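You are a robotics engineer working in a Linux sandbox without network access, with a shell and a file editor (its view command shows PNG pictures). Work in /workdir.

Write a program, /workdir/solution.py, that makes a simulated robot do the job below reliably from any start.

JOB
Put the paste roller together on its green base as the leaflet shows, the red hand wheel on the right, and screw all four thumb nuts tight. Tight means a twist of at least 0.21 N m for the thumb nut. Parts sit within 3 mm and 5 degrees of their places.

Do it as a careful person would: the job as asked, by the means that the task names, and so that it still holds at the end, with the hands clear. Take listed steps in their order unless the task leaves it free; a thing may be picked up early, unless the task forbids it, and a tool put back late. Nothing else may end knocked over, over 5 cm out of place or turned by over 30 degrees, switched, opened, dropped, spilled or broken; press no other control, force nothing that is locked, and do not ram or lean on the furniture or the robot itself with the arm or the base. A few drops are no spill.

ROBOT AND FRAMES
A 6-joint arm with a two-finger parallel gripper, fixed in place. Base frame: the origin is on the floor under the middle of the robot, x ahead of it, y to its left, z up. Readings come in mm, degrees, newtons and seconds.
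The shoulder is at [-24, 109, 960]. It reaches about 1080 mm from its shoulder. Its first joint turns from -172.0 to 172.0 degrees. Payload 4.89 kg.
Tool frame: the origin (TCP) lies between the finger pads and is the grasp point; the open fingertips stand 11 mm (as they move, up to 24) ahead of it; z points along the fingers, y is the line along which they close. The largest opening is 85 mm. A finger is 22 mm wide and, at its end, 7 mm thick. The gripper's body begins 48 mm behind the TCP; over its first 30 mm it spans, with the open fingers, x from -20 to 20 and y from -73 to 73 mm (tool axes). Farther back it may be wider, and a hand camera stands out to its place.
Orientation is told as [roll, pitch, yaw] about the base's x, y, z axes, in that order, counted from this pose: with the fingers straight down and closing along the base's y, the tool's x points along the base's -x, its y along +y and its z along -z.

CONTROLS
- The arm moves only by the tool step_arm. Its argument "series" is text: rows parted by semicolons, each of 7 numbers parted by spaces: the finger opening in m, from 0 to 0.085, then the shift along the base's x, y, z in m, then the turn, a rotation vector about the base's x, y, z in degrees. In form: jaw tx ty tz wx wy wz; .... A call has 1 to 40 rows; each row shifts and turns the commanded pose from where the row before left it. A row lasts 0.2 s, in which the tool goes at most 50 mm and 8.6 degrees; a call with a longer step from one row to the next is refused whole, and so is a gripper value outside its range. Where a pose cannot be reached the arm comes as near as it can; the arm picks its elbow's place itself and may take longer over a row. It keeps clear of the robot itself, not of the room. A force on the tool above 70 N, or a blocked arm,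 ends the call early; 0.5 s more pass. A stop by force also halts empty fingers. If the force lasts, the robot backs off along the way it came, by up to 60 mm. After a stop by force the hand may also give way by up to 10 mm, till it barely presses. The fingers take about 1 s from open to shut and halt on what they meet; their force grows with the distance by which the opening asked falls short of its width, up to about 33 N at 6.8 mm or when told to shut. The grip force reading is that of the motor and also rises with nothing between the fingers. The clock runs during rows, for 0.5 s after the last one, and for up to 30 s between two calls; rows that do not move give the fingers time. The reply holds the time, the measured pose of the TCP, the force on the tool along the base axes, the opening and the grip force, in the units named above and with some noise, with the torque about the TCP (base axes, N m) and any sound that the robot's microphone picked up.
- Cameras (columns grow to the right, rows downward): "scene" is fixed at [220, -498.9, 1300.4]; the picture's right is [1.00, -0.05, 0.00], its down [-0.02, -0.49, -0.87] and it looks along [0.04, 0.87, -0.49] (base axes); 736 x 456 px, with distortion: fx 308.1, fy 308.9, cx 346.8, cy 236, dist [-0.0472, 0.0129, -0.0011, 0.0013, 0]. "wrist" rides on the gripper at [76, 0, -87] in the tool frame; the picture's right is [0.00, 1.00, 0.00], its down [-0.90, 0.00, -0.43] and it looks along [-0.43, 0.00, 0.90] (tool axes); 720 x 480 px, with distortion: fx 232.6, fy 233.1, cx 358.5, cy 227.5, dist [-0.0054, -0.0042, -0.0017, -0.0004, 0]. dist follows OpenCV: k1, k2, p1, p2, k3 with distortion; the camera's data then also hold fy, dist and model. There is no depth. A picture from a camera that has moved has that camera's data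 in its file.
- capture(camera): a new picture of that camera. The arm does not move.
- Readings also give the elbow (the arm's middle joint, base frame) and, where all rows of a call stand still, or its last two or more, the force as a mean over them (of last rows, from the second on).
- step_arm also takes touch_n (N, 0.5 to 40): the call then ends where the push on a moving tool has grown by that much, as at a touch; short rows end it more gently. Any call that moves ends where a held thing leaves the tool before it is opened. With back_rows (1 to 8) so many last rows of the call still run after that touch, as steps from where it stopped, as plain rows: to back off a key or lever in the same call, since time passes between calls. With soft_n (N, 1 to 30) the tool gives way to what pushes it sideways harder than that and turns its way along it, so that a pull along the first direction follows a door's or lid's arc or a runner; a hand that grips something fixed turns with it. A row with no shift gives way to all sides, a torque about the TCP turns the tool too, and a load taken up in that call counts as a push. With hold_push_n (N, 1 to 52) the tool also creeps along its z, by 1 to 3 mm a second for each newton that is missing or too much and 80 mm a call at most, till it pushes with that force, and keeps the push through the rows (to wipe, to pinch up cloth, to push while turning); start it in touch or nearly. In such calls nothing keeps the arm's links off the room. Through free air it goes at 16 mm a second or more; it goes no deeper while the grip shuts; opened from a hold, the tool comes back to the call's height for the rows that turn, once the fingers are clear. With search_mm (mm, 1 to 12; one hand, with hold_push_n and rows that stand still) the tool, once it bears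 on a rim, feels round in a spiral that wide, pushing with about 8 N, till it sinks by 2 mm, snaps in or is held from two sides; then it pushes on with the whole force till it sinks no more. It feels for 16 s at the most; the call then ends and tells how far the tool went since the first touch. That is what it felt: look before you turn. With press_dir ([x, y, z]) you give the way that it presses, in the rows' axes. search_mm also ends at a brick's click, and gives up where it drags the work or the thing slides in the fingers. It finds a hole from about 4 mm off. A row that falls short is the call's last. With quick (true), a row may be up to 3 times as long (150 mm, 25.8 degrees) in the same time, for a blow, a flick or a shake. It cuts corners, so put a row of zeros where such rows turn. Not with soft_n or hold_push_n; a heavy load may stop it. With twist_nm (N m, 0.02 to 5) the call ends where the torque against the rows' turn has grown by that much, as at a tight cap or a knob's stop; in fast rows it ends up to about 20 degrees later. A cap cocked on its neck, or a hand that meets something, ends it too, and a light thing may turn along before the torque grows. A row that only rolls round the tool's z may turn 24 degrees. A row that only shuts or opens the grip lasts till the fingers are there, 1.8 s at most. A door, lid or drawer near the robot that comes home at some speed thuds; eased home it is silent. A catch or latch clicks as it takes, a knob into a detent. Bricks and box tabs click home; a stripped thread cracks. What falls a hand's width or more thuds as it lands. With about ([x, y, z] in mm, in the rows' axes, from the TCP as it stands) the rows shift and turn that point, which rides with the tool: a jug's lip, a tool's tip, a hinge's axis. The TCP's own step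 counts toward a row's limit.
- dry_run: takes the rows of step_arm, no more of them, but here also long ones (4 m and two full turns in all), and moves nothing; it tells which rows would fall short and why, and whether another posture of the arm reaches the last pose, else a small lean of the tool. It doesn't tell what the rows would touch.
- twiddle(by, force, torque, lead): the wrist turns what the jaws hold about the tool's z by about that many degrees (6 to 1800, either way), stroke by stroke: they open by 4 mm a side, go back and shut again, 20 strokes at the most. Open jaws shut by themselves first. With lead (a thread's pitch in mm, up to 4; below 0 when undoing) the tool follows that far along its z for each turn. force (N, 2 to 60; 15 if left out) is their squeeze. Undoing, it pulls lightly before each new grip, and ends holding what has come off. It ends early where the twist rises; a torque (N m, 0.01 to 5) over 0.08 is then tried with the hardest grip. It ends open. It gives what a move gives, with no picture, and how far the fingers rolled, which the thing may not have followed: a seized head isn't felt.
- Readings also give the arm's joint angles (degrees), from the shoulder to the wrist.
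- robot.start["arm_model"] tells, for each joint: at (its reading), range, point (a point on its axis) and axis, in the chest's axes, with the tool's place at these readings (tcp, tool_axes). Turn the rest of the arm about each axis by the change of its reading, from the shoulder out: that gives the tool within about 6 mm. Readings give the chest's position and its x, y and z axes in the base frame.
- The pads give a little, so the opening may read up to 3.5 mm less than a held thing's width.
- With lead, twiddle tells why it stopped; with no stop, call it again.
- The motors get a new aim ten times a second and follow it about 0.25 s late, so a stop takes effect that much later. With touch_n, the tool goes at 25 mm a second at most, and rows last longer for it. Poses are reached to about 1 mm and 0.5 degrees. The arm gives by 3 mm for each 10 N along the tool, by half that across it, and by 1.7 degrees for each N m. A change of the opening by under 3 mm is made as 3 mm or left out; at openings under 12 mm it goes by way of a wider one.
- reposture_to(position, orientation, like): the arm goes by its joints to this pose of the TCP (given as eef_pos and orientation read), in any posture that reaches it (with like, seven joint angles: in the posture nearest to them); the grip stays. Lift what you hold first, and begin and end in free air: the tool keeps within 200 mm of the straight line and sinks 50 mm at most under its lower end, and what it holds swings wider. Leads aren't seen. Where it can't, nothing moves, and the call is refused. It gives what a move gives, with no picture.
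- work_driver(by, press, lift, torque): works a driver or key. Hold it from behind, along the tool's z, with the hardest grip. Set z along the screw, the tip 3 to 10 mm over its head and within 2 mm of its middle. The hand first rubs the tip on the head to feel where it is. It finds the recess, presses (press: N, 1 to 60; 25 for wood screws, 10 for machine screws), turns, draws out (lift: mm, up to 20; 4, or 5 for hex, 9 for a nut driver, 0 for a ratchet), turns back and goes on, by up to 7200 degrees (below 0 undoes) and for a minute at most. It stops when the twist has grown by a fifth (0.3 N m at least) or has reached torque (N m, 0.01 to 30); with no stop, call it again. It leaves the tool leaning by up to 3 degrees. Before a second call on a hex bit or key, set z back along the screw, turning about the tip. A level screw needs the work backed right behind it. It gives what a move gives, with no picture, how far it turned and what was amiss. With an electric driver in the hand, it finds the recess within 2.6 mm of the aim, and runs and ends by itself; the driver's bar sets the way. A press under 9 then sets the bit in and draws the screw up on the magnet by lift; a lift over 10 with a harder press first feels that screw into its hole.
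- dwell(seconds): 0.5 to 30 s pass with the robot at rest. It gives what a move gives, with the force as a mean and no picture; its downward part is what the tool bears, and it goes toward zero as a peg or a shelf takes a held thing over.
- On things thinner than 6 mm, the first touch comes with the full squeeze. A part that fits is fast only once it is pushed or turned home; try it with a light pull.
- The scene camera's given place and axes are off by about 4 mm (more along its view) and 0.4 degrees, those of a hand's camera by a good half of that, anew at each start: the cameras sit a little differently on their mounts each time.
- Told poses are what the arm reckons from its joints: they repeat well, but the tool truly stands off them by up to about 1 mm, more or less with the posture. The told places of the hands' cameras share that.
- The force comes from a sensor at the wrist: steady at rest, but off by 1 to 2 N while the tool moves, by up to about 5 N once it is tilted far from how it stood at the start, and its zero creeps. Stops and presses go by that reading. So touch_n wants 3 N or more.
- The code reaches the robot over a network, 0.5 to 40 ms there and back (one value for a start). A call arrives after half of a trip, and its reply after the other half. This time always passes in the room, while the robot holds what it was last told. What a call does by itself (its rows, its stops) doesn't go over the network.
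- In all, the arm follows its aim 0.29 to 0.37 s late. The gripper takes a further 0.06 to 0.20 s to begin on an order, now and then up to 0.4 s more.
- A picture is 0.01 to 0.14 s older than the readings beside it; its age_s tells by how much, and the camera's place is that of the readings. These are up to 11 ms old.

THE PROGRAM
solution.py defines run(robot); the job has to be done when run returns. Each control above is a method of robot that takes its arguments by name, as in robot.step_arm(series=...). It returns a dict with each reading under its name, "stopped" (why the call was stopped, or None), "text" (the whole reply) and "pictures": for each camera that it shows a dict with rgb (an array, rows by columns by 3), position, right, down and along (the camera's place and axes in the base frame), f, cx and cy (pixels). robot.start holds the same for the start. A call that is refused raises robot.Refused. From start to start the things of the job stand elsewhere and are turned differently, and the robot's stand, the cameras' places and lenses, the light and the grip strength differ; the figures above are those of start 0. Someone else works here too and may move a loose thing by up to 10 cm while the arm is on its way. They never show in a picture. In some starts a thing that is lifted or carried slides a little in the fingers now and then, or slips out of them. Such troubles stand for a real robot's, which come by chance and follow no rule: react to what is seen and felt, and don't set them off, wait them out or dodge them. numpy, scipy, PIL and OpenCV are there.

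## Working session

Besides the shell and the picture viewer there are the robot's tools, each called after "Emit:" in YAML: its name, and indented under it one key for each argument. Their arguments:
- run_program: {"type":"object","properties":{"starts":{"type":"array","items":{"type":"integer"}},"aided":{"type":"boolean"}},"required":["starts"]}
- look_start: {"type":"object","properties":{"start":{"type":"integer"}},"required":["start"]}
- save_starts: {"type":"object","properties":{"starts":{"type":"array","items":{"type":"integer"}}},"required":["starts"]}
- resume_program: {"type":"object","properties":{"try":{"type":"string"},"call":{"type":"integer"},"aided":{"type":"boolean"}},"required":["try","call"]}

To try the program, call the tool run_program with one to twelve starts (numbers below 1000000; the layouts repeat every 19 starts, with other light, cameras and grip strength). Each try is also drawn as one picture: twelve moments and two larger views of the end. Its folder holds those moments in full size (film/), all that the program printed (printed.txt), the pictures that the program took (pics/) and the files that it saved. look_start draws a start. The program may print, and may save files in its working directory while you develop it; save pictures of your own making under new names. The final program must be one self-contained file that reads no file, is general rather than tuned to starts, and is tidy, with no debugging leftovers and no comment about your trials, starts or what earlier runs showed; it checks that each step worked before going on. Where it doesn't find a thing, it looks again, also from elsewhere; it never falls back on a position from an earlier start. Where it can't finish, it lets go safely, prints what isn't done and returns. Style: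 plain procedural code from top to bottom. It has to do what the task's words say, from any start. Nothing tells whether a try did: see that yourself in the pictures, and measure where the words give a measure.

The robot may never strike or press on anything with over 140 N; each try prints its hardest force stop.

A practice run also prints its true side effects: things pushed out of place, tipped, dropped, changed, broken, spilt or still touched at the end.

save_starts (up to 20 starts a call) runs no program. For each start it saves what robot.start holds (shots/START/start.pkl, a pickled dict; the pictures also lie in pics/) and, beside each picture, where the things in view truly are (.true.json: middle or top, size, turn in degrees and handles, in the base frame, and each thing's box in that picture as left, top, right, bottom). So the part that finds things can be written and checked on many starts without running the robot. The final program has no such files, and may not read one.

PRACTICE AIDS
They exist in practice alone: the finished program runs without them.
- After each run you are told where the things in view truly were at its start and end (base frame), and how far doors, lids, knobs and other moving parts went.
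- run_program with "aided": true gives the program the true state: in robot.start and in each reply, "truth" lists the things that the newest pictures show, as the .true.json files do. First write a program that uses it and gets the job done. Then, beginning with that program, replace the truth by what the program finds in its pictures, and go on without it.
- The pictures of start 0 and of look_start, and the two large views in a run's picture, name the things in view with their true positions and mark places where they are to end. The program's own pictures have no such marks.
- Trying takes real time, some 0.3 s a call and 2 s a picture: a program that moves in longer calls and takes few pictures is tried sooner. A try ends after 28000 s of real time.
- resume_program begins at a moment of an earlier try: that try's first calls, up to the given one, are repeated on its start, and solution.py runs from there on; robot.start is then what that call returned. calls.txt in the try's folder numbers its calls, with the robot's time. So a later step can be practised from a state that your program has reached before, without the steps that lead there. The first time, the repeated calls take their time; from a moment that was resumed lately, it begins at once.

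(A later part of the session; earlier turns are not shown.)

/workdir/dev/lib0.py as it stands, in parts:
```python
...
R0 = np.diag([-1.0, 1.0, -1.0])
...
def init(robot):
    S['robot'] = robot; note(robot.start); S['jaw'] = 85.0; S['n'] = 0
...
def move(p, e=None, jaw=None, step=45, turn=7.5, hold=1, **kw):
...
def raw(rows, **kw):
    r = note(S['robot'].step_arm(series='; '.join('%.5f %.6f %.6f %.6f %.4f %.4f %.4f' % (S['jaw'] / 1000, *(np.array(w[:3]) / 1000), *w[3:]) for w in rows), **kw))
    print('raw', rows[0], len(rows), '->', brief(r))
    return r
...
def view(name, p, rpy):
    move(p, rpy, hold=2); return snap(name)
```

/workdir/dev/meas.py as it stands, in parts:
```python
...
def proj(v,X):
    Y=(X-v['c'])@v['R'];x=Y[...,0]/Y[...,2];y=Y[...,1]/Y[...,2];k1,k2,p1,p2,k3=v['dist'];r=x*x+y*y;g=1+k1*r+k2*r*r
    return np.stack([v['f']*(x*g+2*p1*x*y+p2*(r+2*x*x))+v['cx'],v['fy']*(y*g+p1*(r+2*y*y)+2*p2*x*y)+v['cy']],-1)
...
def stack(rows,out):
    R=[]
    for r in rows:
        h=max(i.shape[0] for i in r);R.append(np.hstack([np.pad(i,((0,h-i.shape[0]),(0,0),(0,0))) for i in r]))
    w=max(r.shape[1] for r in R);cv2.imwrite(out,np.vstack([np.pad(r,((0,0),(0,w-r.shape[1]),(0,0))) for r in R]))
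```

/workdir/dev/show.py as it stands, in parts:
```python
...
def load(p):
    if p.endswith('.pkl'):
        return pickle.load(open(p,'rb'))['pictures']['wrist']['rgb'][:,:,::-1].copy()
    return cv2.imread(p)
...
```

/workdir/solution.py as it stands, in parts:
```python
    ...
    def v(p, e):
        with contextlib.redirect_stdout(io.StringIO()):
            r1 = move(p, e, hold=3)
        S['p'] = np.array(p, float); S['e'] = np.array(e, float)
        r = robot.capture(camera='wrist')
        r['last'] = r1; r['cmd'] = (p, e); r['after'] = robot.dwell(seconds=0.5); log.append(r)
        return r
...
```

```bash
cd /workdir; python3 - <<'EOF'
import pickle,numpy as np
A=pickle.load(open('dev/all_truth.pkl','rb'))
for z in (780,820,870,890,960): print(z,round(np.hypot(np.sqrt(817**2-(z+242-960)**2)+100,134),1),end='; ')
print()
for i in range(19):
    s=pickle.load(open(f'shots/{i}/start.pkl','rb'));o=np.array(s['arm_model']['point'][0][:2])
    b=[t for t in A[i] if 'base' in t['name']][0];a=np.radians(b['yaw']);R=np.array([[np.cos(a),-np.sin(a)],[np.sin(a),np.cos(a)]])
    r=lambda x,y:round(np.linalg.norm(b['centre'][:2]+R@[x,y]-o))
    print(i,o,'studs',r(-95,50.5),r(95,50.5),'cheek',r(-95,12.5),r(95,12.5),'scr',r(0,38.5),[(t['name'][-6:],round(np.linalg.norm(t['centre'][:2]-o))) for t in A[i] if np.linalg.norm(t['centre'][:2]-o)>895])
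EOF
cat dev/lib0.py > solution.py; cat >> solution.py <<'EOF'
def run(robot):
    init(robot)
    move([728, -10, 900], (0, 0, 0), jaw=5)
    move([728, -10, 775], (0, 0, 0))
    print(raw([[0, 0, -1, 0, 0, 0]] * 20, touch_n=4)['text'])
    raw([[0] * 6] * 2)
    raw([[0, 0, 5, 0, 0, 0], [0] * 6])
    raw([[1, 0, 0, 0, 0, 0]] * 16, touch_n=25)
    raw([[0] * 6] * 2)
    raw([[-5, 0, 0, 0, 0, 0], [0] * 6])
    move([728, -10, 900], (0, 0, 0))
    print(robot.dry_run(series='0.05 0.3 0 0 0 0 0'))
EOF
```

```text
780 924.4; 820 920.4; 870 912.6; 890 908.6; 960 890.5; 
0 [60.  0.] studs 823 776 cheek 787 738 scr 782 []
1 [60.  0.] studs 929 921 cheek 891 884 scr 908 [(' cheek', 937)]
2 [60.  0.] studs 765 735 cheek 729 697 scr 732 []
3 [60.  0.] studs 811 774 cheek 775 736 scr 775 []
4 [60.  0.] studs 847 800 cheek 812 763 scr 807 [(' plate', 896)]
5 [60.  0.] studs 748 722 cheek 711 684 scr 717 []
6 [60.  0.] studs 939 913 cheek 902 875 scr 909 [(' cheek', 915), (' cheek', 913)]
7 [60.  0.] studs 839 814 cheek 803 776 scr 810 []
8 [60.  0.] studs 902 858 cheek 866 821 scr 864 [(' cheek', 941), ('e drum', 912)]
9 [60.  0.] studs 829 826 cheek 792 788 scr 810 []
10 [60.  0.] studs 790 780 cheek 752 742 scr 767 []
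11 [60.  0.] studs 927 933 cheek 889 895 scr 913 [(' cheek', 905), (' plate', 973), ('e drum', 917)]
12 [60.  0.] studs 832 760 cheek 799 723 scr 780 []
13 [60.  0.] studs 844 815 cheek 808 777 scr 812 [(' plate', 908)]
14 [60.  0.] studs 895 848 cheek 859 810 scr 855 [(' cheek', 964), ('e drum', 916)]
15 [60.  0.] studs 769 759 cheek 732 722 scr 747 []
16 [60.  0.] studs 896 857 cheek 860 819 scr 860 [(' cheek', 920), ('e drum', 907)]
17 [60.  0.] studs 934 902 cheek 898 864 scr 902 [(' cheek', 902), ('e drum', 930)]
18 [60.  0.] studs 840 807 cheek 804 770 scr 807 [(' cheek', 917)]
```

Emit:
run_program:
  starts: [7]

```text
start 7: the program ran to its end; ended at 17 s after 10 calls; force stops 0; side effects: none; picture: runs/009_start7/film.png
truly, at the start (base frame, mm): paste roller base middle [831.0, 28.0, 804.0], turned -96.0 degrees; side cheek middle [865.0, -132.0, 781.0], turned -89.0 degrees; bearing block middle [831.0, 257.0, 753.0], turned 117.0 degrees; bridge middle [745.0, -193.0, 746.0], turned 158.0 degrees; side cheek middle [856.0, -210.0, 781.0], turned -73.0 degrees; bearing block middle [676.0, -18.0, 753.0], turned -73.0 degrees; bridge middle [626.0, -184.0, 746.0], turned -63.0 degrees; paste trough middle [684.0, 121.0, 754.0], turned -96.0 degrees; feed plate middle [760.0, -304.0, 753.0], turned 8.0 degrees; paste drum middle [687.0, 355.0, 772.0], turned 4.0 degrees; rubber roller middle [684.0, 279.0, 772.0], turned 4.0 degrees; scraper middle [687.0, 225.0, 762.0], turned 4.0 degrees; thumb nut middle [605.0, 165.0, 747.0], turned -123.0 degrees; thumb nut middle [588.0, 108.0, 747.0], turned 64.0 degrees; thumb nut middle [604.0, -111.0, 747.0], turned -17.0 degrees; thumb nut middle [657.0, -83.0, 747.0], turned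 -96.0 degrees
truly, at the end (base frame, mm): paste roller base middle [831.0, 28.0, 804.0], turned -96.0 degrees; side cheek middle [865.0, -132.0, 781.0], turned -89.0 degrees; bearing block middle [831.0, 257.0, 753.0], turned 117.0 degrees; bridge middle [745.0, -193.0, 746.0], turned 158.0 degrees; side cheek middle [856.0, -210.0, 781.0], turned -73.0 degrees; bearing block middle [676.0, -18.0, 753.0], turned -73.0 degrees; bridge middle [626.0, -184.0, 746.0], turned -63.0 degrees; paste trough middle [684.0, 121.0, 754.0], turned -96.0 degrees; feed plate middle [760.0, -304.0, 753.0], turned 8.0 degrees; paste drum middle [687.0, 355.0, 772.0], turned 4.0 degrees; rubber roller middle [684.0, 279.0, 772.0], turned 4.0 degrees; scraper middle [687.0, 225.0, 762.0], turned 4.0 degrees; thumb nut middle [605.0, 165.0, 747.0], turned -123.0 degrees; thumb nut middle [588.0, 108.0, 747.0], turned 64.0 degrees; thumb nut middle [604.0, -111.0, 747.0], turned -17.0 degrees; thumb nut middle [657.0, -83.0, 747.0], turned -96.0 degrees
move [728 -10 900] [0. 0. 0.] -> [728.6, -10.0, 899.7] [-0.1, 0.0, 0.0] F[-0.2, -0.9, -0.6] T[0.11, -0.04, -0.01] w4.3 f0.2 None
move [728 -10 775] [0. 0. 0.] -> [727.8, -10.0, 774.8] [-0.1, -0.1, 0.0] F[-0.2, -0.6, 0.8] T[0.08, -0.03, 0.01] w4.3 f0.0 None
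raw [0, 0, -1, 0, 0, 0] 20 -> [727.8, -10.0, 763.9] [-0.1, -0.1, 0.0] F[-0.2, 0.0, 1.0] T[-0.01, -0.03, 0.0] w4.3 f0.0 stopped in row 15: the force on the tool changed by as much as was asked; the commanded pose now lies on the row's line, as far along as the tool got
t: 7.4
eef_pos: [727.8, -10.0, 763.9]
orientation: [-0.1, -0.1, 0.0]
ft_force: [-0.2, 0.0, 1.0]
wrist_torque: [-0.01, -0.03, 0.0]
grip_width: 4.3
finger_force: 0.0
joint angles: [-12.4, 40.6, 0.0, 94.4, 135.0, 90.1, -12.4]
elbow: [332.1, -52.9, 1282.9]
joints allow a turn about the tool's z of: [180.0, -160.0]
chest position: [0.2, 0.1, 959.9]
chest axes: [[1.0, 0.0, 0.0], [0.0, 1.0, 0.0], [0.0, 0.0, 1.0]]
stopped in row 15: the force on the tool changed by as much as was asked; the commanded pose now lies on the row's line, as far along as the tool got
raw [0, 0, 0, 0, 0, 0] 2 -> [727.8, -10.0, 763.9] [-0.1, -0.1, 0.0] F[-0.3, -0.3, 0.3] T[0.02, -0.04, 0.0] w4.3 f0.0 None
raw [0, 0, 5, 0, 0, 0] 2 -> [727.7, -9.7, 768.9] [-0.1, -0.1, 0.0] F[-0.6, -0.2, -0.7] T[0.01, -0.08, -0.02] w4.3 f0.1 None
raw [1, 0, 0, 0, 0, 0] 16 -> [737.5, -10.0, 769.0] [-0.1, 1.0, -0.3] F[-19.3, -0.5, 4.0] T[0.06, 0.29, -0.17] w4.3 f0.1 None
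raw [0, 0, 0, 0, 0, 0] 2 -> [737.5, -10.0, 769.0] [-0.1, 1.0, -0.3] F[-19.4, -0.5, 4.4] T[0.07, 0.28, -0.17] w4.3 f0.1 None
raw [-5, 0, 0, 0, 0, 0] 2 -> [737.2, -9.9, 768.8] [-0.1, 0.2, -0.1] F[-5.4, -1.2, 0.1] T[0.09, 0.04, -0.06] w4.3 f0.4 None
move [728 -10 900] [0. 0. 0.] -> [729.6, -10.0, 900.5] [0.2, -0.1, 0.0] F[0.1, -0.2, -1.0] T[0.0, 0.0, -0.01] w4.3 f0.1 None
{'stopped': None, 'text': 'would fall short: row 1 (row 1: joint 3 at its end (1 is at the shoulder); short by 62.0 mm and 0.0 degrees; no clear posture reaches the last pose from here; it does with the tool turned by [0.0, -30.0, 0.0] degrees about the base axes)', 'would fall short': 'row 1 (row 1: joint 3 at its end (1 is at the shoulder); short by 62.0 mm and 0.0 degrees; no clear posture reaches the last pose from here; it does with the tool turned by [0.0, -30.0, 0.0] degrees about the base axes)', 'pictures': {}}
```

```bash
cd /workdir; d=$(ls -d runs/*_start7 | tail -1); head -20 $d/printed.txt | cut -c1-330
```

```text
move [728 -10 900] [0. 0. 0.] -> [728.6, -10.0, 899.7] [-0.1, 0.0, 0.0] F[-0.2, -0.9, -0.6] T[0.11, -0.04, -0.01] w4.3 f0.2 None
move [728 -10 775] [0. 0. 0.] -> [727.8, -10.0, 774.8] [-0.1, -0.1, 0.0] F[-0.2, -0.6, 0.8] T[0.08, -0.03, 0.01] w4.3 f0.0 None
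raw [0, 0, -1, 0, 0, 0] 20 -> [727.8, -10.0, 763.9] [-0.1, -0.1, 0.0] F[-0.2, 0.0, 1.0] T[-0.01, -0.03, 0.0] w4.3 f0.0 stopped in row 15: the force on the tool changed by as much as was asked; the commanded pose now lies on the row's line, as far along as the tool got
t: 7.4
eef_pos: [727.8, -10.0, 763.9]
orientation: [-0.1, -0.1, 0.0]
ft_force: [-0.2, 0.0, 1.0]
wrist_torque: [-0.01, -0.03, 0.0]
grip_width: 4.3
finger_force: 0.0
joint angles: [-12.4, 40.6, 0.0, 94.4, 135.0, 90.1, -12.4]
elbow: [332.1, -52.9, 1282.9]
joints allow a turn about the tool's z of: [180.0, -160.0]
chest position: [0.2, 0.1, 959.9]
chest axes: [[1.0, 0.0, 0.0], [0.0, 1.0, 0.0], [0.0, 0.0, 1.0]]
stopped in row 15: the force on the tool changed by as much as was asked; the commanded pose now lies on the row's line, as far along as the tool got
raw [0, 0, 0, 0, 0, 0] 2 -> [727.8, -10.0, 763.9] [-0.1, -0.1, 0.0] F[-0.3, -0.3, 0.3] T[0.02, -0.04, 0.0] w4.3 f0.0 None
raw [0, 0, 5, 0, 0, 0] 2 -> [727.7, -9.7, 768.9] [-0.1, -0.1, 0.0] F[-0.6, -0.2, -0.7] T[0.01, -0.08, -0.02] w4.3 f0.1 None
raw [1, 0, 0, 0, 0, 0] 16 -> [737.5, -10.0, 769.0] [-0.1, 1.0, -0.3] F[-19.3, -0.5, 4.0] T[0.06, 0.29, -0.17] w4.3 f0.1 None
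raw [0, 0, 0, 0, 0, 0] 2 -> [737.5, -10.0, 769.0] [-0.1, 1.0, -0.3] F[-19.4, -0.5, 4.4] T[0.07, 0.28, -0.17] w4.3 f0.1 None
```

```bash
cd /workdir
mkdir -p src; cat > src/a_geom.py <<'EOF'
"""Assembles the paste roller. Lengths are in mm, angles in degrees, poses are 4 x 4 matrices.

The "hand" frame sits at the TCP: z points up the fingers, y is the closing line, the camera is at -x.
A "thing" is a dict with a kind (a key of SHAPES) and a pose.
"""
import itertools

import cv2
import numpy as np
from scipy.optimize import least_squares
from scipy.spatial.transform import Rotation

S = {}  # the robot and all that is known about the bench


# ---------------------------------------------------------------- poses

def pose(x=0.0, y=0.0, z=0.0, yaw=0.0, pitch=0.0, roll=0.0):
    T = np.eye(4)
    T[:3, :3] = Rotation.from_euler('ZYX', [yaw, pitch, roll], degrees=True).as_matrix()
    T[:3, 3] = x, y, z
    return T


def nudge(q):
    """The pose for a shift q[:3] and a rotation vector q[3:6]."""
    T = np.eye(4)
    T[:3, :3] = cv2.Rodrigues(np.radians(np.array(q[3:6], float)))[0]
    T[:3, 3] = q[:3]
    return T


def inv(T):
    return np.linalg.inv(T)


def apply(T, points):
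    return np.asarray(points, float) @ T[:3, :3].T + T[:3, 3]


def angles(T):
    """Yaw, pitch and roll of a pose."""
    return np.degrees([np.arctan2(T[1, 0], T[0, 0]), np.arcsin(np.clip(-T[2, 0], -1, 1)),
                       np.arctan2(T[2, 1], T[2, 2])])


def rotvec(R):
    return Rotation.from_matrix(R[:3, :3]).as_rotvec(degrees=True)


def raised(T, dz):
    return nudge([0, 0, dz, 0, 0, 0]) @ T


def wrap(angle, period=360.0):
    return (angle + period / 2) % period - period / 2


def unit(v):
    return v / (np.linalg.norm(v, axis=-1, keepdims=True) + 1e-12)


def apart(A, B):
    return np.linalg.norm(A[:3, 3] - B[:3, 3])


# ---------------------------------------------------------------- shapes of the parts

def prism(outline, lo, hi, axis=2, smooth=False):
    """A convex solid: an anticlockwise outline drawn out along an axis, as face planes and edges."""
    order = [(k - axis + 2) % 3 for k in range(3)]
    a = np.array(outline, float)
    b = np.roll(a, -1, 0)
    side = np.c_[unit(np.c_[b[:, 1] - a[:, 1], a[:, 0] - b[:, 0]]), np.zeros(len(a))][:, order]
    up = np.eye(3)[axis]
    low, high = (np.c_[a, np.full(len(a), h)][:, order] for h in (lo, hi))
    edges = []
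    for k in range(len(a)):
        after = (k + 1) % len(a)
        edges += [(low[k], low[after], -up, side[k], False), (high[k], high[after], up, side[k], False),
                  (low[k], high[k], side[k - 1], side[k], smooth)]
    corners = np.vstack([low, high])
    middle = corners.mean(0)
    return {'normals': np.vstack([side, up, -up]), 'limits': np.r_[(side * low).sum(1), hi, -lo], 'edges': edges,
            'corners': corners, 'middle': middle, 'radius': np.linalg.norm(corners - middle, axis=1).max()}


def box(x0, x1, y0, y1, z0, z1):
    (x0, x1), (y0, y1) = sorted((x0, x1)), sorted((y0, y1))
    return prism([(x0, y0), (x1, y0), (x1, y1), (x0, y1)], z0, z1)


def ring(u, v, radius, sides):
    turn = np.arange(sides) * 2 * np.pi / sides
    return np.c_[u + radius * np.cos(turn), v + radius * np.sin(turn)]


def rod(u, v, radius, lo, hi, axis=2):
    return prism(ring(u, v, radius, 32 if radius > 10 else 16), min(lo, hi), max(lo, hi), axis, True)


def outside(solid, points):
    """About how far the points lie outside a solid; below zero inside it."""
    return (points @ solid['normals'].T - solid['limits']).max(-1)


def shape(solids, bores=(), spacing=3.0, lowest=-99.0):
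    """A part's solids, with sample points on its outer edges above the height `lowest` and on its bores' rims."""
    rows = []
    for solid in solids:
        for a, b, n1, n2, smooth in solid['edges']:
            length = np.linalg.norm(b - a)
            count = max(1, int(length / spacing))
            rows += [np.r_[a + (b - a) * (k + 0.5) / count, (b - a) / length, n1, n2, smooth] for k in range(count)]
    rows = np.array(rows)
    for solid, sign in itertools.product(solids, (0.1, -0.1)):
        rows = rows[outside(solid, rows[:, :3] + sign * (rows[:, 6:9] - rows[:, 9:12])) > -1e-6]
    rows = list(rows[rows[:, 2] > lowest])
    for x, y, z, radius, up in bores:
        rows += [np.r_[x + radius * c, y + radius * s, z, -s, c, 0, 0, 0, up, 0, 0, up, 0] for c, s in ring(0, 0, 1, 16)]
    rows = np.array(rows)
    return {'solids': solids, 'points': rows[:, :3], 'along': rows[:, 3:6], 'n1': rows[:, 6:9], 'n2': rows[:, 9:12],
            'smooth': rows[:, 12] > 0, 'corners': np.vstack([solid['corners'] for solid in solids])}


SIDES = (-1, 1)
CORNERS = list(itertools.product(SIDES, SIDES))
AXLE = [rod(0, 0, 6, -108, 108, 0)] + [rod(0, 0, 9, 78 * s, 83 * s, 0) for s in SIDES]
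SHAPES = {
    'base': shape([box(-125, 125, -90, 65, 0, 12)]
                  + [rod(95 * a, 38 * b, 4, 12, 129) for a, b in CORNERS]
                  + [rod(55 * s, -76.5, 6, 12, 42) for s in SIDES]
                  + [box(66.5 * a, 69.5 * a, 16 * b, 33.5 * b, 12, 17) for a, b in CORNERS]
                  + [box(48 * a, 69.5 * a, 30.5 * b, 33.5 * b, 12, 17) for a, b in CORNERS], spacing=4, lowest=11),
    'trough': shape([box(-65, 65, 26 * s, 29 * s, 0, 28) for s in SIDES]
                    + [box(62 * s, 65 * s, -29, 29, 0, 28) for s in SIDES] + [box(-65, 65, -29, 29, 0, 3)], lowest=27),
    'cheek': shape([box(-52, 52, -11, 11, 0, 30)] + [box(6.6 * s, 52 * s, -11, 11, 0, 36) for s in SIDES]
                   + [box(a * s, b * s, -11, 11, 0, 82) for s in SIDES for a, b in ((6.6, 22.4), (29.6, 52))],
                   [(38 * s, 0, 82, 4.8, 1) for s in SIDES], lowest=10),
    'feed plate': shape([box(-83, 83, 22, 28, 0, 24), box(-104, 104, 22, 28, 6, 24), box(-75, 75, -28, 28, 24, 27),
                         box(-75, 75, -28, -24, 0, 24)], lowest=23.5),
    'scraper': shape([box(-83, 83, -3, 3, 0, 6), box(-104, 104, -3, 3, 6, 24)]),
    'drum': shape([rod(0, 0, 21, -60, 60, 0), rod(0, 0, 27.5, 115, 125, 0), rod(0, 0, 6, 108, 115, 0)] + AXLE),
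    'block': shape([box(-11.6, 11.6, -6, 6, 0, 25)] + [box(11.6 * s, 14.8 * s, -12, 12, 4, 21) for s in SIDES],
                   spacing=1.5, lowest=6),
    'roller': shape([rod(0, 0, 15, -58, 58, 0)] + AXLE),
    'bridge': shape([box(-52, 52, -11, 11, 0, 12)], [(38 * s, 0, 12, 4.9, 1) for s in SIDES], lowest=11.5),
    'nut': shape([prism(ring(0, 0, 14.3, 10), 0, 15)], [(0, 0, 15, 4.3, 1)], spacing=2, lowest=14.5),
}
EOF
python3 - <<'EOF'
import sys,pickle,glob; sys.path.insert(0,'dev')
from meas import *
A=pickle.load(open('dev/all_truth.pkl','rb'))
out=[]
for i in (0,5,9,11,12,14,15,17,6):
    L=pickle.load(open(f'runs/008_start{i}/survey.pkl','rb'));b=[t for t in A[i] if 'base' in t['name']][0]['centre']
    y,x=np.meshgrid(b[1]+np.arange(460,-620,-2.),b[0]+np.arange(280,-380,-2.));X=np.stack([x,y,x*0+750],-1);st=[]
    for r in L:
        P=r['pictures']['wrist'];v=dict(P,c=P['position'],R=np.c_[P['right'],P['down'],P['along']]);uv=proj(v,X).astype(np.float32)
        im=cv2.remap(P['rgb'][:,:,::-1].astype(np.float32),uv[...,0],uv[...,1],cv2.INTER_LINEAR)
        im[(uv[...,1]>265)|(uv[...,1]<1)|(abs(uv[...,0]-360)>250)|(((X-v['c'])@v['R'])[...,2]<150)]=np.nan;st.append(im)
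    import warnings;warnings.simplefilter('ignore')
    out.append(np.nan_to_num(np.nanmedian(st,0)).astype(np.uint8))
stack([out[0:3],out[3:6],out[6:9]],'v/m1.png')
EOF
```

```text
(no output)
```

View /workdir/v/m1.png

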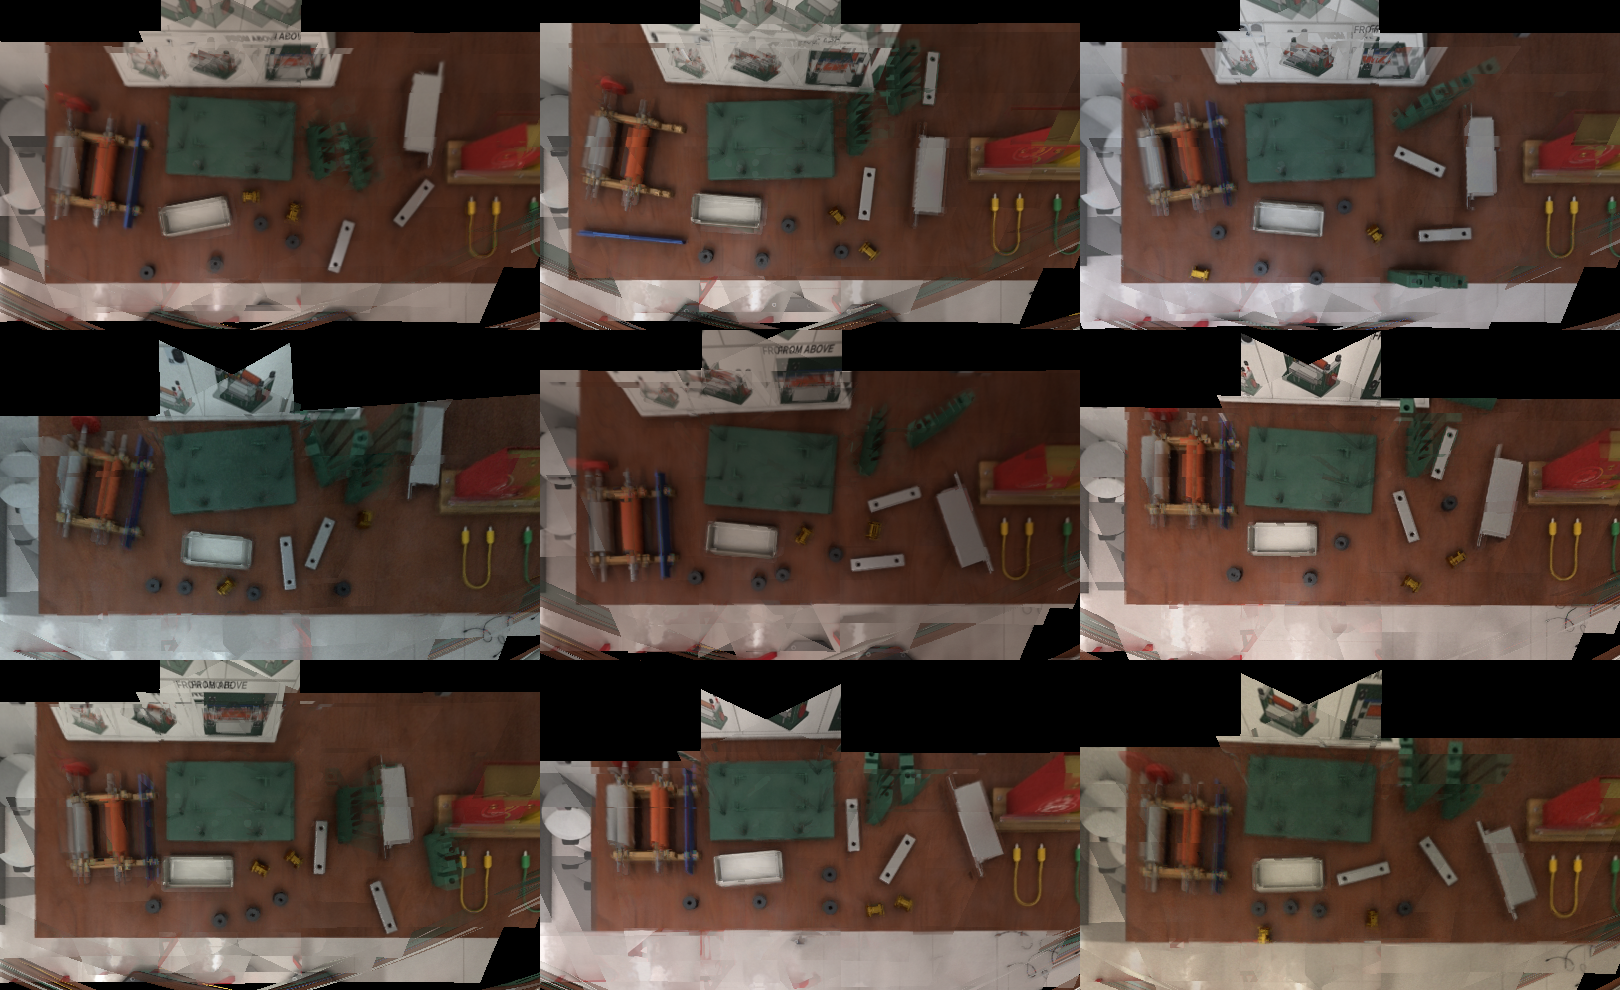

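```bash
cd /workdir
cat > src/b_see.py <<'EOF'


# ---------------------------------------------------------------- pictures and edge fitting

def hand_solids(jaw):
    """Boxes round the fingers, the linkage, the body and the camera at this opening, in the hand frame."""
    y, z = jaw / 2, -tip_depth(jaw)
    solids = [box(-13, 13, -42, 42, 48, 100), box(-38, 38, -38, 38, 100, 240), box(28, 53, -22, 22, 80, 118)]
    for s in SIDES:
        solids += [box(-11, 11, y * s, (y + 7) * s, z, z + 37), box(-8, 8, y * s, (y + 13) * s, z + 6, z + 37),
                   box(-14, 14, (y - 1) * s, (y + 16) * s, z + 36, z + 62),
                   box(-12, 12, y * s, (y + 33) * s, z + 41, z + 62), box(-20, 20, y * s / 3, 73 * s, z + 62, 92)]
    return solids + [box(-100, -64, -15, 15, 80, 113)]


def tip_depth(jaw):
    """How far the fingertips stand below the TCP at this opening."""
    return np.sqrt(57.15 ** 2 - (jaw / 2 - 5) ** 2) - 32.6


def make_view(picture, hand, jaw):
    K = np.array([[picture['f'], 0, picture['cx']], [0, picture.get('fy', picture['f']), picture['cy']], [0, 0, 1]])
    size = picture['rgb'].shape[1::-1]
    maps = cv2.initUndistortRectifyMap(K, np.array(picture.get('dist', [0] * 5), float), None, K, size, cv2.CV_32FC1)
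    rgb = cv2.remap(np.asarray(picture['rgb'], np.float32), *maps, cv2.INTER_CUBIC, borderMode=cv2.BORDER_REPLICATE)
    return {'rgb': np.maximum(cv2.GaussianBlur(rgb, (0, 0), 0.6), 0), 'K': K, 'size': np.array(size), 'hand': hand,
            'fingers': hand_solids(jaw)[:-1]}


def camera(view):
    return view['hand'] @ S['mount']


def project(view, points):
    C = camera(view)
    local = (points - C[:3, 3]) @ C[:3, :3]
    return local[..., :2] / np.maximum(local[..., 2:], 1e-3) * np.diag(view['K'])[:2] + view['K'][:2, 2]


def sample(image, pixels):
    flat = np.ascontiguousarray(pixels, np.float32).reshape(len(pixels), -1, 2)
    values = cv2.remap(image, flat, None, cv2.INTER_LINEAR, borderMode=cv2.BORDER_REPLICATE)
    return values.reshape(pixels.shape[:-1] + image.shape[2:])


def hidden(solids, T, eye, points, grow):
    """Which points have one of the solids, grown by a margin, between themselves and the eye."""
    eye, points = apply(inv(T), eye), apply(inv(T), points)
    rays, blocked = points - eye, np.zeros(len(points), bool)
    ways = unit(rays)
    for solid in solids:
        to_solid = solid['middle'] - eye
        near = np.flatnonzero(to_solid @ to_solid - (ways @ to_solid) ** 2 < (solid['radius'] + 2 * abs(grow)) ** 2)
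        if len(near):
            slope = rays[near] @ solid['normals'].T + 1e-9
            t = (solid['limits'] + grow - solid['normals'] @ eye) / slope
            blocked[near] |= np.where(slope < 0, t, 0).max(1, initial=0) < np.where(slope > 0, t, 1).min(1, initial=1)
    return blocked


def in_sight(view, points, others):
    """Which points show in the view, past the gripper and the other things."""
    pixels, eye = project(view, points), camera(view)[:3, 3]
    seen = ((pixels > 6) & (pixels < view['size'] - 7)).all(1)
    seen[seen] = ~hidden(view['fingers'], view['hand'], eye, points[seen], 1.5)
    for other in others:
        seen[seen] = ~hidden(SHAPES[other['kind']]['solids'], other['pose'], eye, points[seen], 0.8)
    return seen


def visible_edges(view, kind, T, others):
    """Indices of a part's edge points that the view shows."""
    part, eye = SHAPES[kind], camera(view)[:3, 3]
    to_eye = apply(inv(T), eye) - part['points']
    front1, front2 = (to_eye * part['n1']).sum(1) > 0, (to_eye * part['n2']).sum(1) > 0
    end_on = abs((unit(to_eye) * part['along']).sum(1)) > 0.97
    index = np.flatnonzero(np.where(part['smooth'], front1 != front2, front1 | front2) & ~end_on)
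    points = apply(T, (part['points'] + 0.05 * (part['n1'] + part['n2']))[index])
    return index[in_sight(view, points, others) & ~hidden(part['solids'], T, eye, points, -0.01)]


def edge_pixels(view, kind, T, index):
    """Where edge points fall in the picture, with the directions along and across the edges."""
    part = SHAPES[kind]
    pixels = project(view, apply(T, part['points'][index]))
    along = unit(project(view, apply(T, part['points'][index] + 0.5 * part['along'][index])) - pixels)
    return pixels, along, along[:, ::-1] * [1, -1]


def find_edges(view, kind, T, index, reach):
    """For each edge point the picture's edge within `reach` pixels: its plane through the camera and a weight."""
    pixels, along, across = edge_pixels(view, kind, T, index)
    steps = np.arange(-reach - 1, reach + 1.1, 0.5)
    grid = (pixels[:, None, None] + steps[None, :, None, None] * across[:, None, None]
            + np.arange(-1.5, 2)[None, None, :, None] * along[:, None, None])
    profile = sample(view['rgb'], grid).mean(2)
    slope = np.linalg.norm(profile[:, 2:] - profile[:, :-2], axis=2)
    before, middle, after = slope[:, :-2], slope[:, 1:-1], slope[:, 2:]
    merit = ((middle >= before) & (middle >= after)) * np.sqrt(middle) * np.exp(-(steps[2:-2] / reach) ** 2)
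    rows, best = np.arange(len(index)), merit.argmax(1)
    a, b, c = before[rows, best], middle[rows, best], after[rows, best]
    offset = steps[2:-2][best] + np.clip(0.25 * (a - c) / (a - 2 * b + c - 1e-6), -0.5, 0.5)
    weight = np.clip(b / (1.5 + 0.03 * profile.mean((1, 2))) - 0.6, 0, 1) * (merit[rows, best] > 0)
    line = np.c_[across, -(across * pixels).sum(1) - offset]
    return line @ view['K'], weight


def edge_errors(in_camera, points, planes):
    """Distances in pixels of edge points from the edges found for them."""
    local = apply(in_camera, points)
    return (local * planes).sum(1) / local[:, 2]


def fit(kind, T, views, slack, others=(), reaches=(4, 2.5, 1.5), frame=None):
    """Fits a part's pose to the edges in the views; returns it, the share of edges that agree, and their number.

    `slack` tells how far the pose may be off along and about the axes of `frame` (level axes at the part if None).
    """
    frame = pose(*T[:3, 3]) if frame is None else frame
    in_frame, q, stiffness = inv(frame) @ T, np.zeros(6), 1 / np.array(slack, float) ** 2
    shown = [(view, visible_edges(view, kind, T, others)) for view in views]
    shown = [(view, index) for view, index in shown if len(index) > 3]
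    if not shown:
        return T, 0.0, 0
    for reach in reaches:
        found = [(inv(camera(view)), apply(in_frame, SHAPES[kind]['points'][index]),
                  *find_edges(view, kind, frame @ nudge(q) @ in_frame, index, reach)) for view, index in shown]
        for _ in range(4):
            H, g, agree = np.diag(stiffness), stiffness * q, []
            for to_camera, points, planes, weight in found:
                A = to_camera @ frame @ nudge(q)
                error = edge_errors(A, points, planes)
                pull = planes @ A[:3, :3] / apply(A, points)[:, 2:]
                J = np.c_[pull, np.radians(np.cross(points, pull))]
                w = 2 * weight / (1 + (3 * error / reach) ** 2)
                H, g = H + J.T @ (J * w[:, None]), g + J.T @ (w * error)
                agree.append(weight * (abs(error) < 0.8))
            q = q - np.linalg.solve(H, g)
    agree = np.concatenate(agree)
    return frame @ nudge(q) @ in_frame, agree.mean(), len(agree)
EOF
cat > dev/off.py <<'EOF'
"""offline helpers: loads src/*.py into this namespace"""
import glob,pickle,os,time,sys
exec(compile(''.join(open(f).read() for f in sorted(glob.glob('/workdir/src/*.py'))),'SRC','exec'))
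np.set_printoptions(precision=2,suppress=True,linewidth=170)
TRUTH=pickle.load(open('/workdir/dev/all_truth.pkl','rb'))
NAMES={'paste roller base':'base','side cheek':'cheek','bearing block':'block','paste trough':'trough','paste drum':'drum','rubber roller':'roller','thumb nut':'nut'}
def true_things(i):
    out=[]
    for t in TRUTH[i%19]:
        k=NAMES.get(t['name'],t['name']);c=t['centre'];T=pose(c[0],c[1],c[2] if k in('drum','roller') else t['foot_top_z'][0],t['yaw'])
        T=T@{'base':pose(0,12.5),'cheek':pose(yaw=90),'bridge':pose(yaw=90),'drum':pose(-8.5)}.get(k,np.eye(4))
        out.append({'kind':k,'pose':T})
    return out
def told(P):
    C=np.eye(4);C[:3,:3]=Rotation.from_matrix(np.c_[P['right'],P['down'],P['along']]).as_matrix();C[:3,3]=P['position'];return C
def eef(l): return pose(*l['eef_pos'],*l['orientation'][::-1])
_s=0.4305;_c=np.sqrt(1-_s*_s)
M0=np.eye(4);M0[:3,:3]=np.array([[0,1,0],[_c,0,_s],[_s,0,-_c]]).T;M0[:3,3]=[-75.7,0,87.9]
def survey_views(i,mode='eef'):
    V=[]
    for r in pickle.load(open(f'/workdir/runs/008_start{i}/survey.pkl','rb')):
        P=r['pictures']['wrist'];H=told(P)@inv(M0)
        if mode=='eef': H=eef(r['last'])
        if mode=='mix': H[:3,3]=r['last']['eef_pos']
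        V.append(make_view(P,H,85))
    return V
def draw(view,things,sc=2,crop=None,others=None,label=''):
    im=cv2.resize(np.clip(view['rgb'][:,:,::-1]*1.25,0,255).astype(np.uint8),None,fx=sc,fy=sc,interpolation=cv2.INTER_CUBIC)
    for t in things:
        idx=visible_edges(view,t['kind'],t['pose'],[o for o in (things if others is None else others) if o is not t])
        if not len(idx): continue
        px=project(view,apply(t['pose'],SHAPES[t['kind']]['points'][idx]));pl,w=find_edges(view,t['kind'],t['pose'],idx,1.5)
        e=edge_errors(inv(camera(view))@t['pose'],SHAPES[t['kind']]['points'][idx],pl)
        for p,ww,ee in zip(px,w,e): cv2.circle(im,tuple(np.round(((p+0.5)*sc-0.5)*8).astype(int)),8,(0,255,0) if ww>0.4 and abs(ee)<0.8 else (255,0,255),-1,cv2.LINE_AA,3)
    im=im[::-1,::-1]
    if crop: im=im[int(crop[1]*sc):int(crop[3]*sc),int(crop[0]*sc):int(crop[2]*sc)]
    return cv2.putText(im.copy(),label,(4,16),0,0.5,(0,255,255))
def sheet(ims,cols,out='/workdir/v/m1.png'):
    h=max(i.shape[0] for i in ims);w=max(i.shape[1] for i in ims)
    ims=[np.pad(i,((0,h-i.shape[0]),(0,w-i.shape[1]),(0,0))) for i in ims]
    while len(ims)%cols: ims.append(ims[0]*0)
    cv2.imwrite(out,np.vstack([np.hstack(ims[i:i+cols]) for i in range(0,len(ims),cols)]))
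SURV=(0,2,5,6,9,10,11,12,14,15,17,18)
def close7():
    V={}
    for f in [f for f in sorted(glob.glob('/workdir/runs/005_start7/*.pkl')) if not os.path.basename(f).startswith(('leaf','base_l','base_r','base_f'))]+sorted(glob.glob('/workdir/runs/006_start7/*.pkl')):
        P=pickle.load(open(f,'rb'))['pictures']['wrist'];V[os.path.basename(f)[:-4]]=make_view(P,told(P)@inv(M0),85)
    S['mount']=M0@nudge([2.01,-1.333,-4.335,0.14,-0.088,-0.053])
    return V
EOF
cat > dev/t1.py <<'EOF'
from off import *
V=close7();TT=true_things(7)
for t in TT:
    t['pose'][:2,3]+=[-1,1.5]
for t in TT:
    t0=time.time();vs=[v for v in V.values() if apart(camera(v),t['pose'])<(300 if t['kind']=='base' else 220)]
    best=max((fit(t['kind'],t['pose']@pose(yaw=a),vs,[9,9,9,.01,.01,19],[o for o in TT if o is not t]) for a in ((0,12,24) if t['kind']=='nut' else (0,))),key=lambda f:f[1])
    T,s,n=best
    print(t['kind'],len(vs),T[:3,3]-t['pose'][:3,3],(angles(T)-angles(t['pose']))[0].round(2),round(s,2),n,round(time.time()-t0,2));t['pose']=T
pickle.dump(TT,open('/workdir/dev/tt7.pkl','wb'))
sheet([draw(V[n],TT,2,c) for n,c in (('rack_-90',(130,200,550,480)),('base_0',(190,170,610,450)),('ch_0',(150,150,570,430)),('blk_0',(150,150,570,430)))],2)
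EOF
cd dev; python3 t1.py
```

```text
base 20 [ 0.26 -0.24  2.07] 0.27 0.69 4948 0.13
cheek 3 [0. 0. 0.] 0.0 0.0 0 0.0
block 0 [0. 0. 0.] 0.0 0.0 0 0.0
bridge 9 [0.37 0.21 0.07] 0.36 0.85 633 0.03
cheek 5 [-0.4   0.03 -0.05] 0.29 0.75 913 0.03
block 10 [-0.42 -0.64  0.43] -0.27 0.81 874 0.03
bridge 12 [ 0.37 -0.31  0.26] 0.08 0.8 855 0.04
trough 5 [ 0.14  0.13 -0.08] 0.22 0.71 1083 0.03
feed plate 9 [-0.07 -0.32 -0.23] -0.37 0.92 1284 0.04
drum 5 [ 0.05  0.14 -1.4 ] -0.17 0.37 802 0.03
roller 7 [ 0.15 -0.42  0.2 ] -0.18 0.59 1090 0.04
scraper 6 [ 0.09 -0.01  0.16] -0.21 0.83 1140 0.03
nut 4 [ 0.06 -0.49  0.29] 17.19 0.84 168 0.03
nut 6 [ 0.39 -0.81  0.78] 18.82 0.77 241 0.05
nut 10 [-0.41 -0.35  0.52] 17.77 0.81 392 0.07
nut 12 [-0.56  0.18  0.53] 17.48 0.91 483 0.09
```

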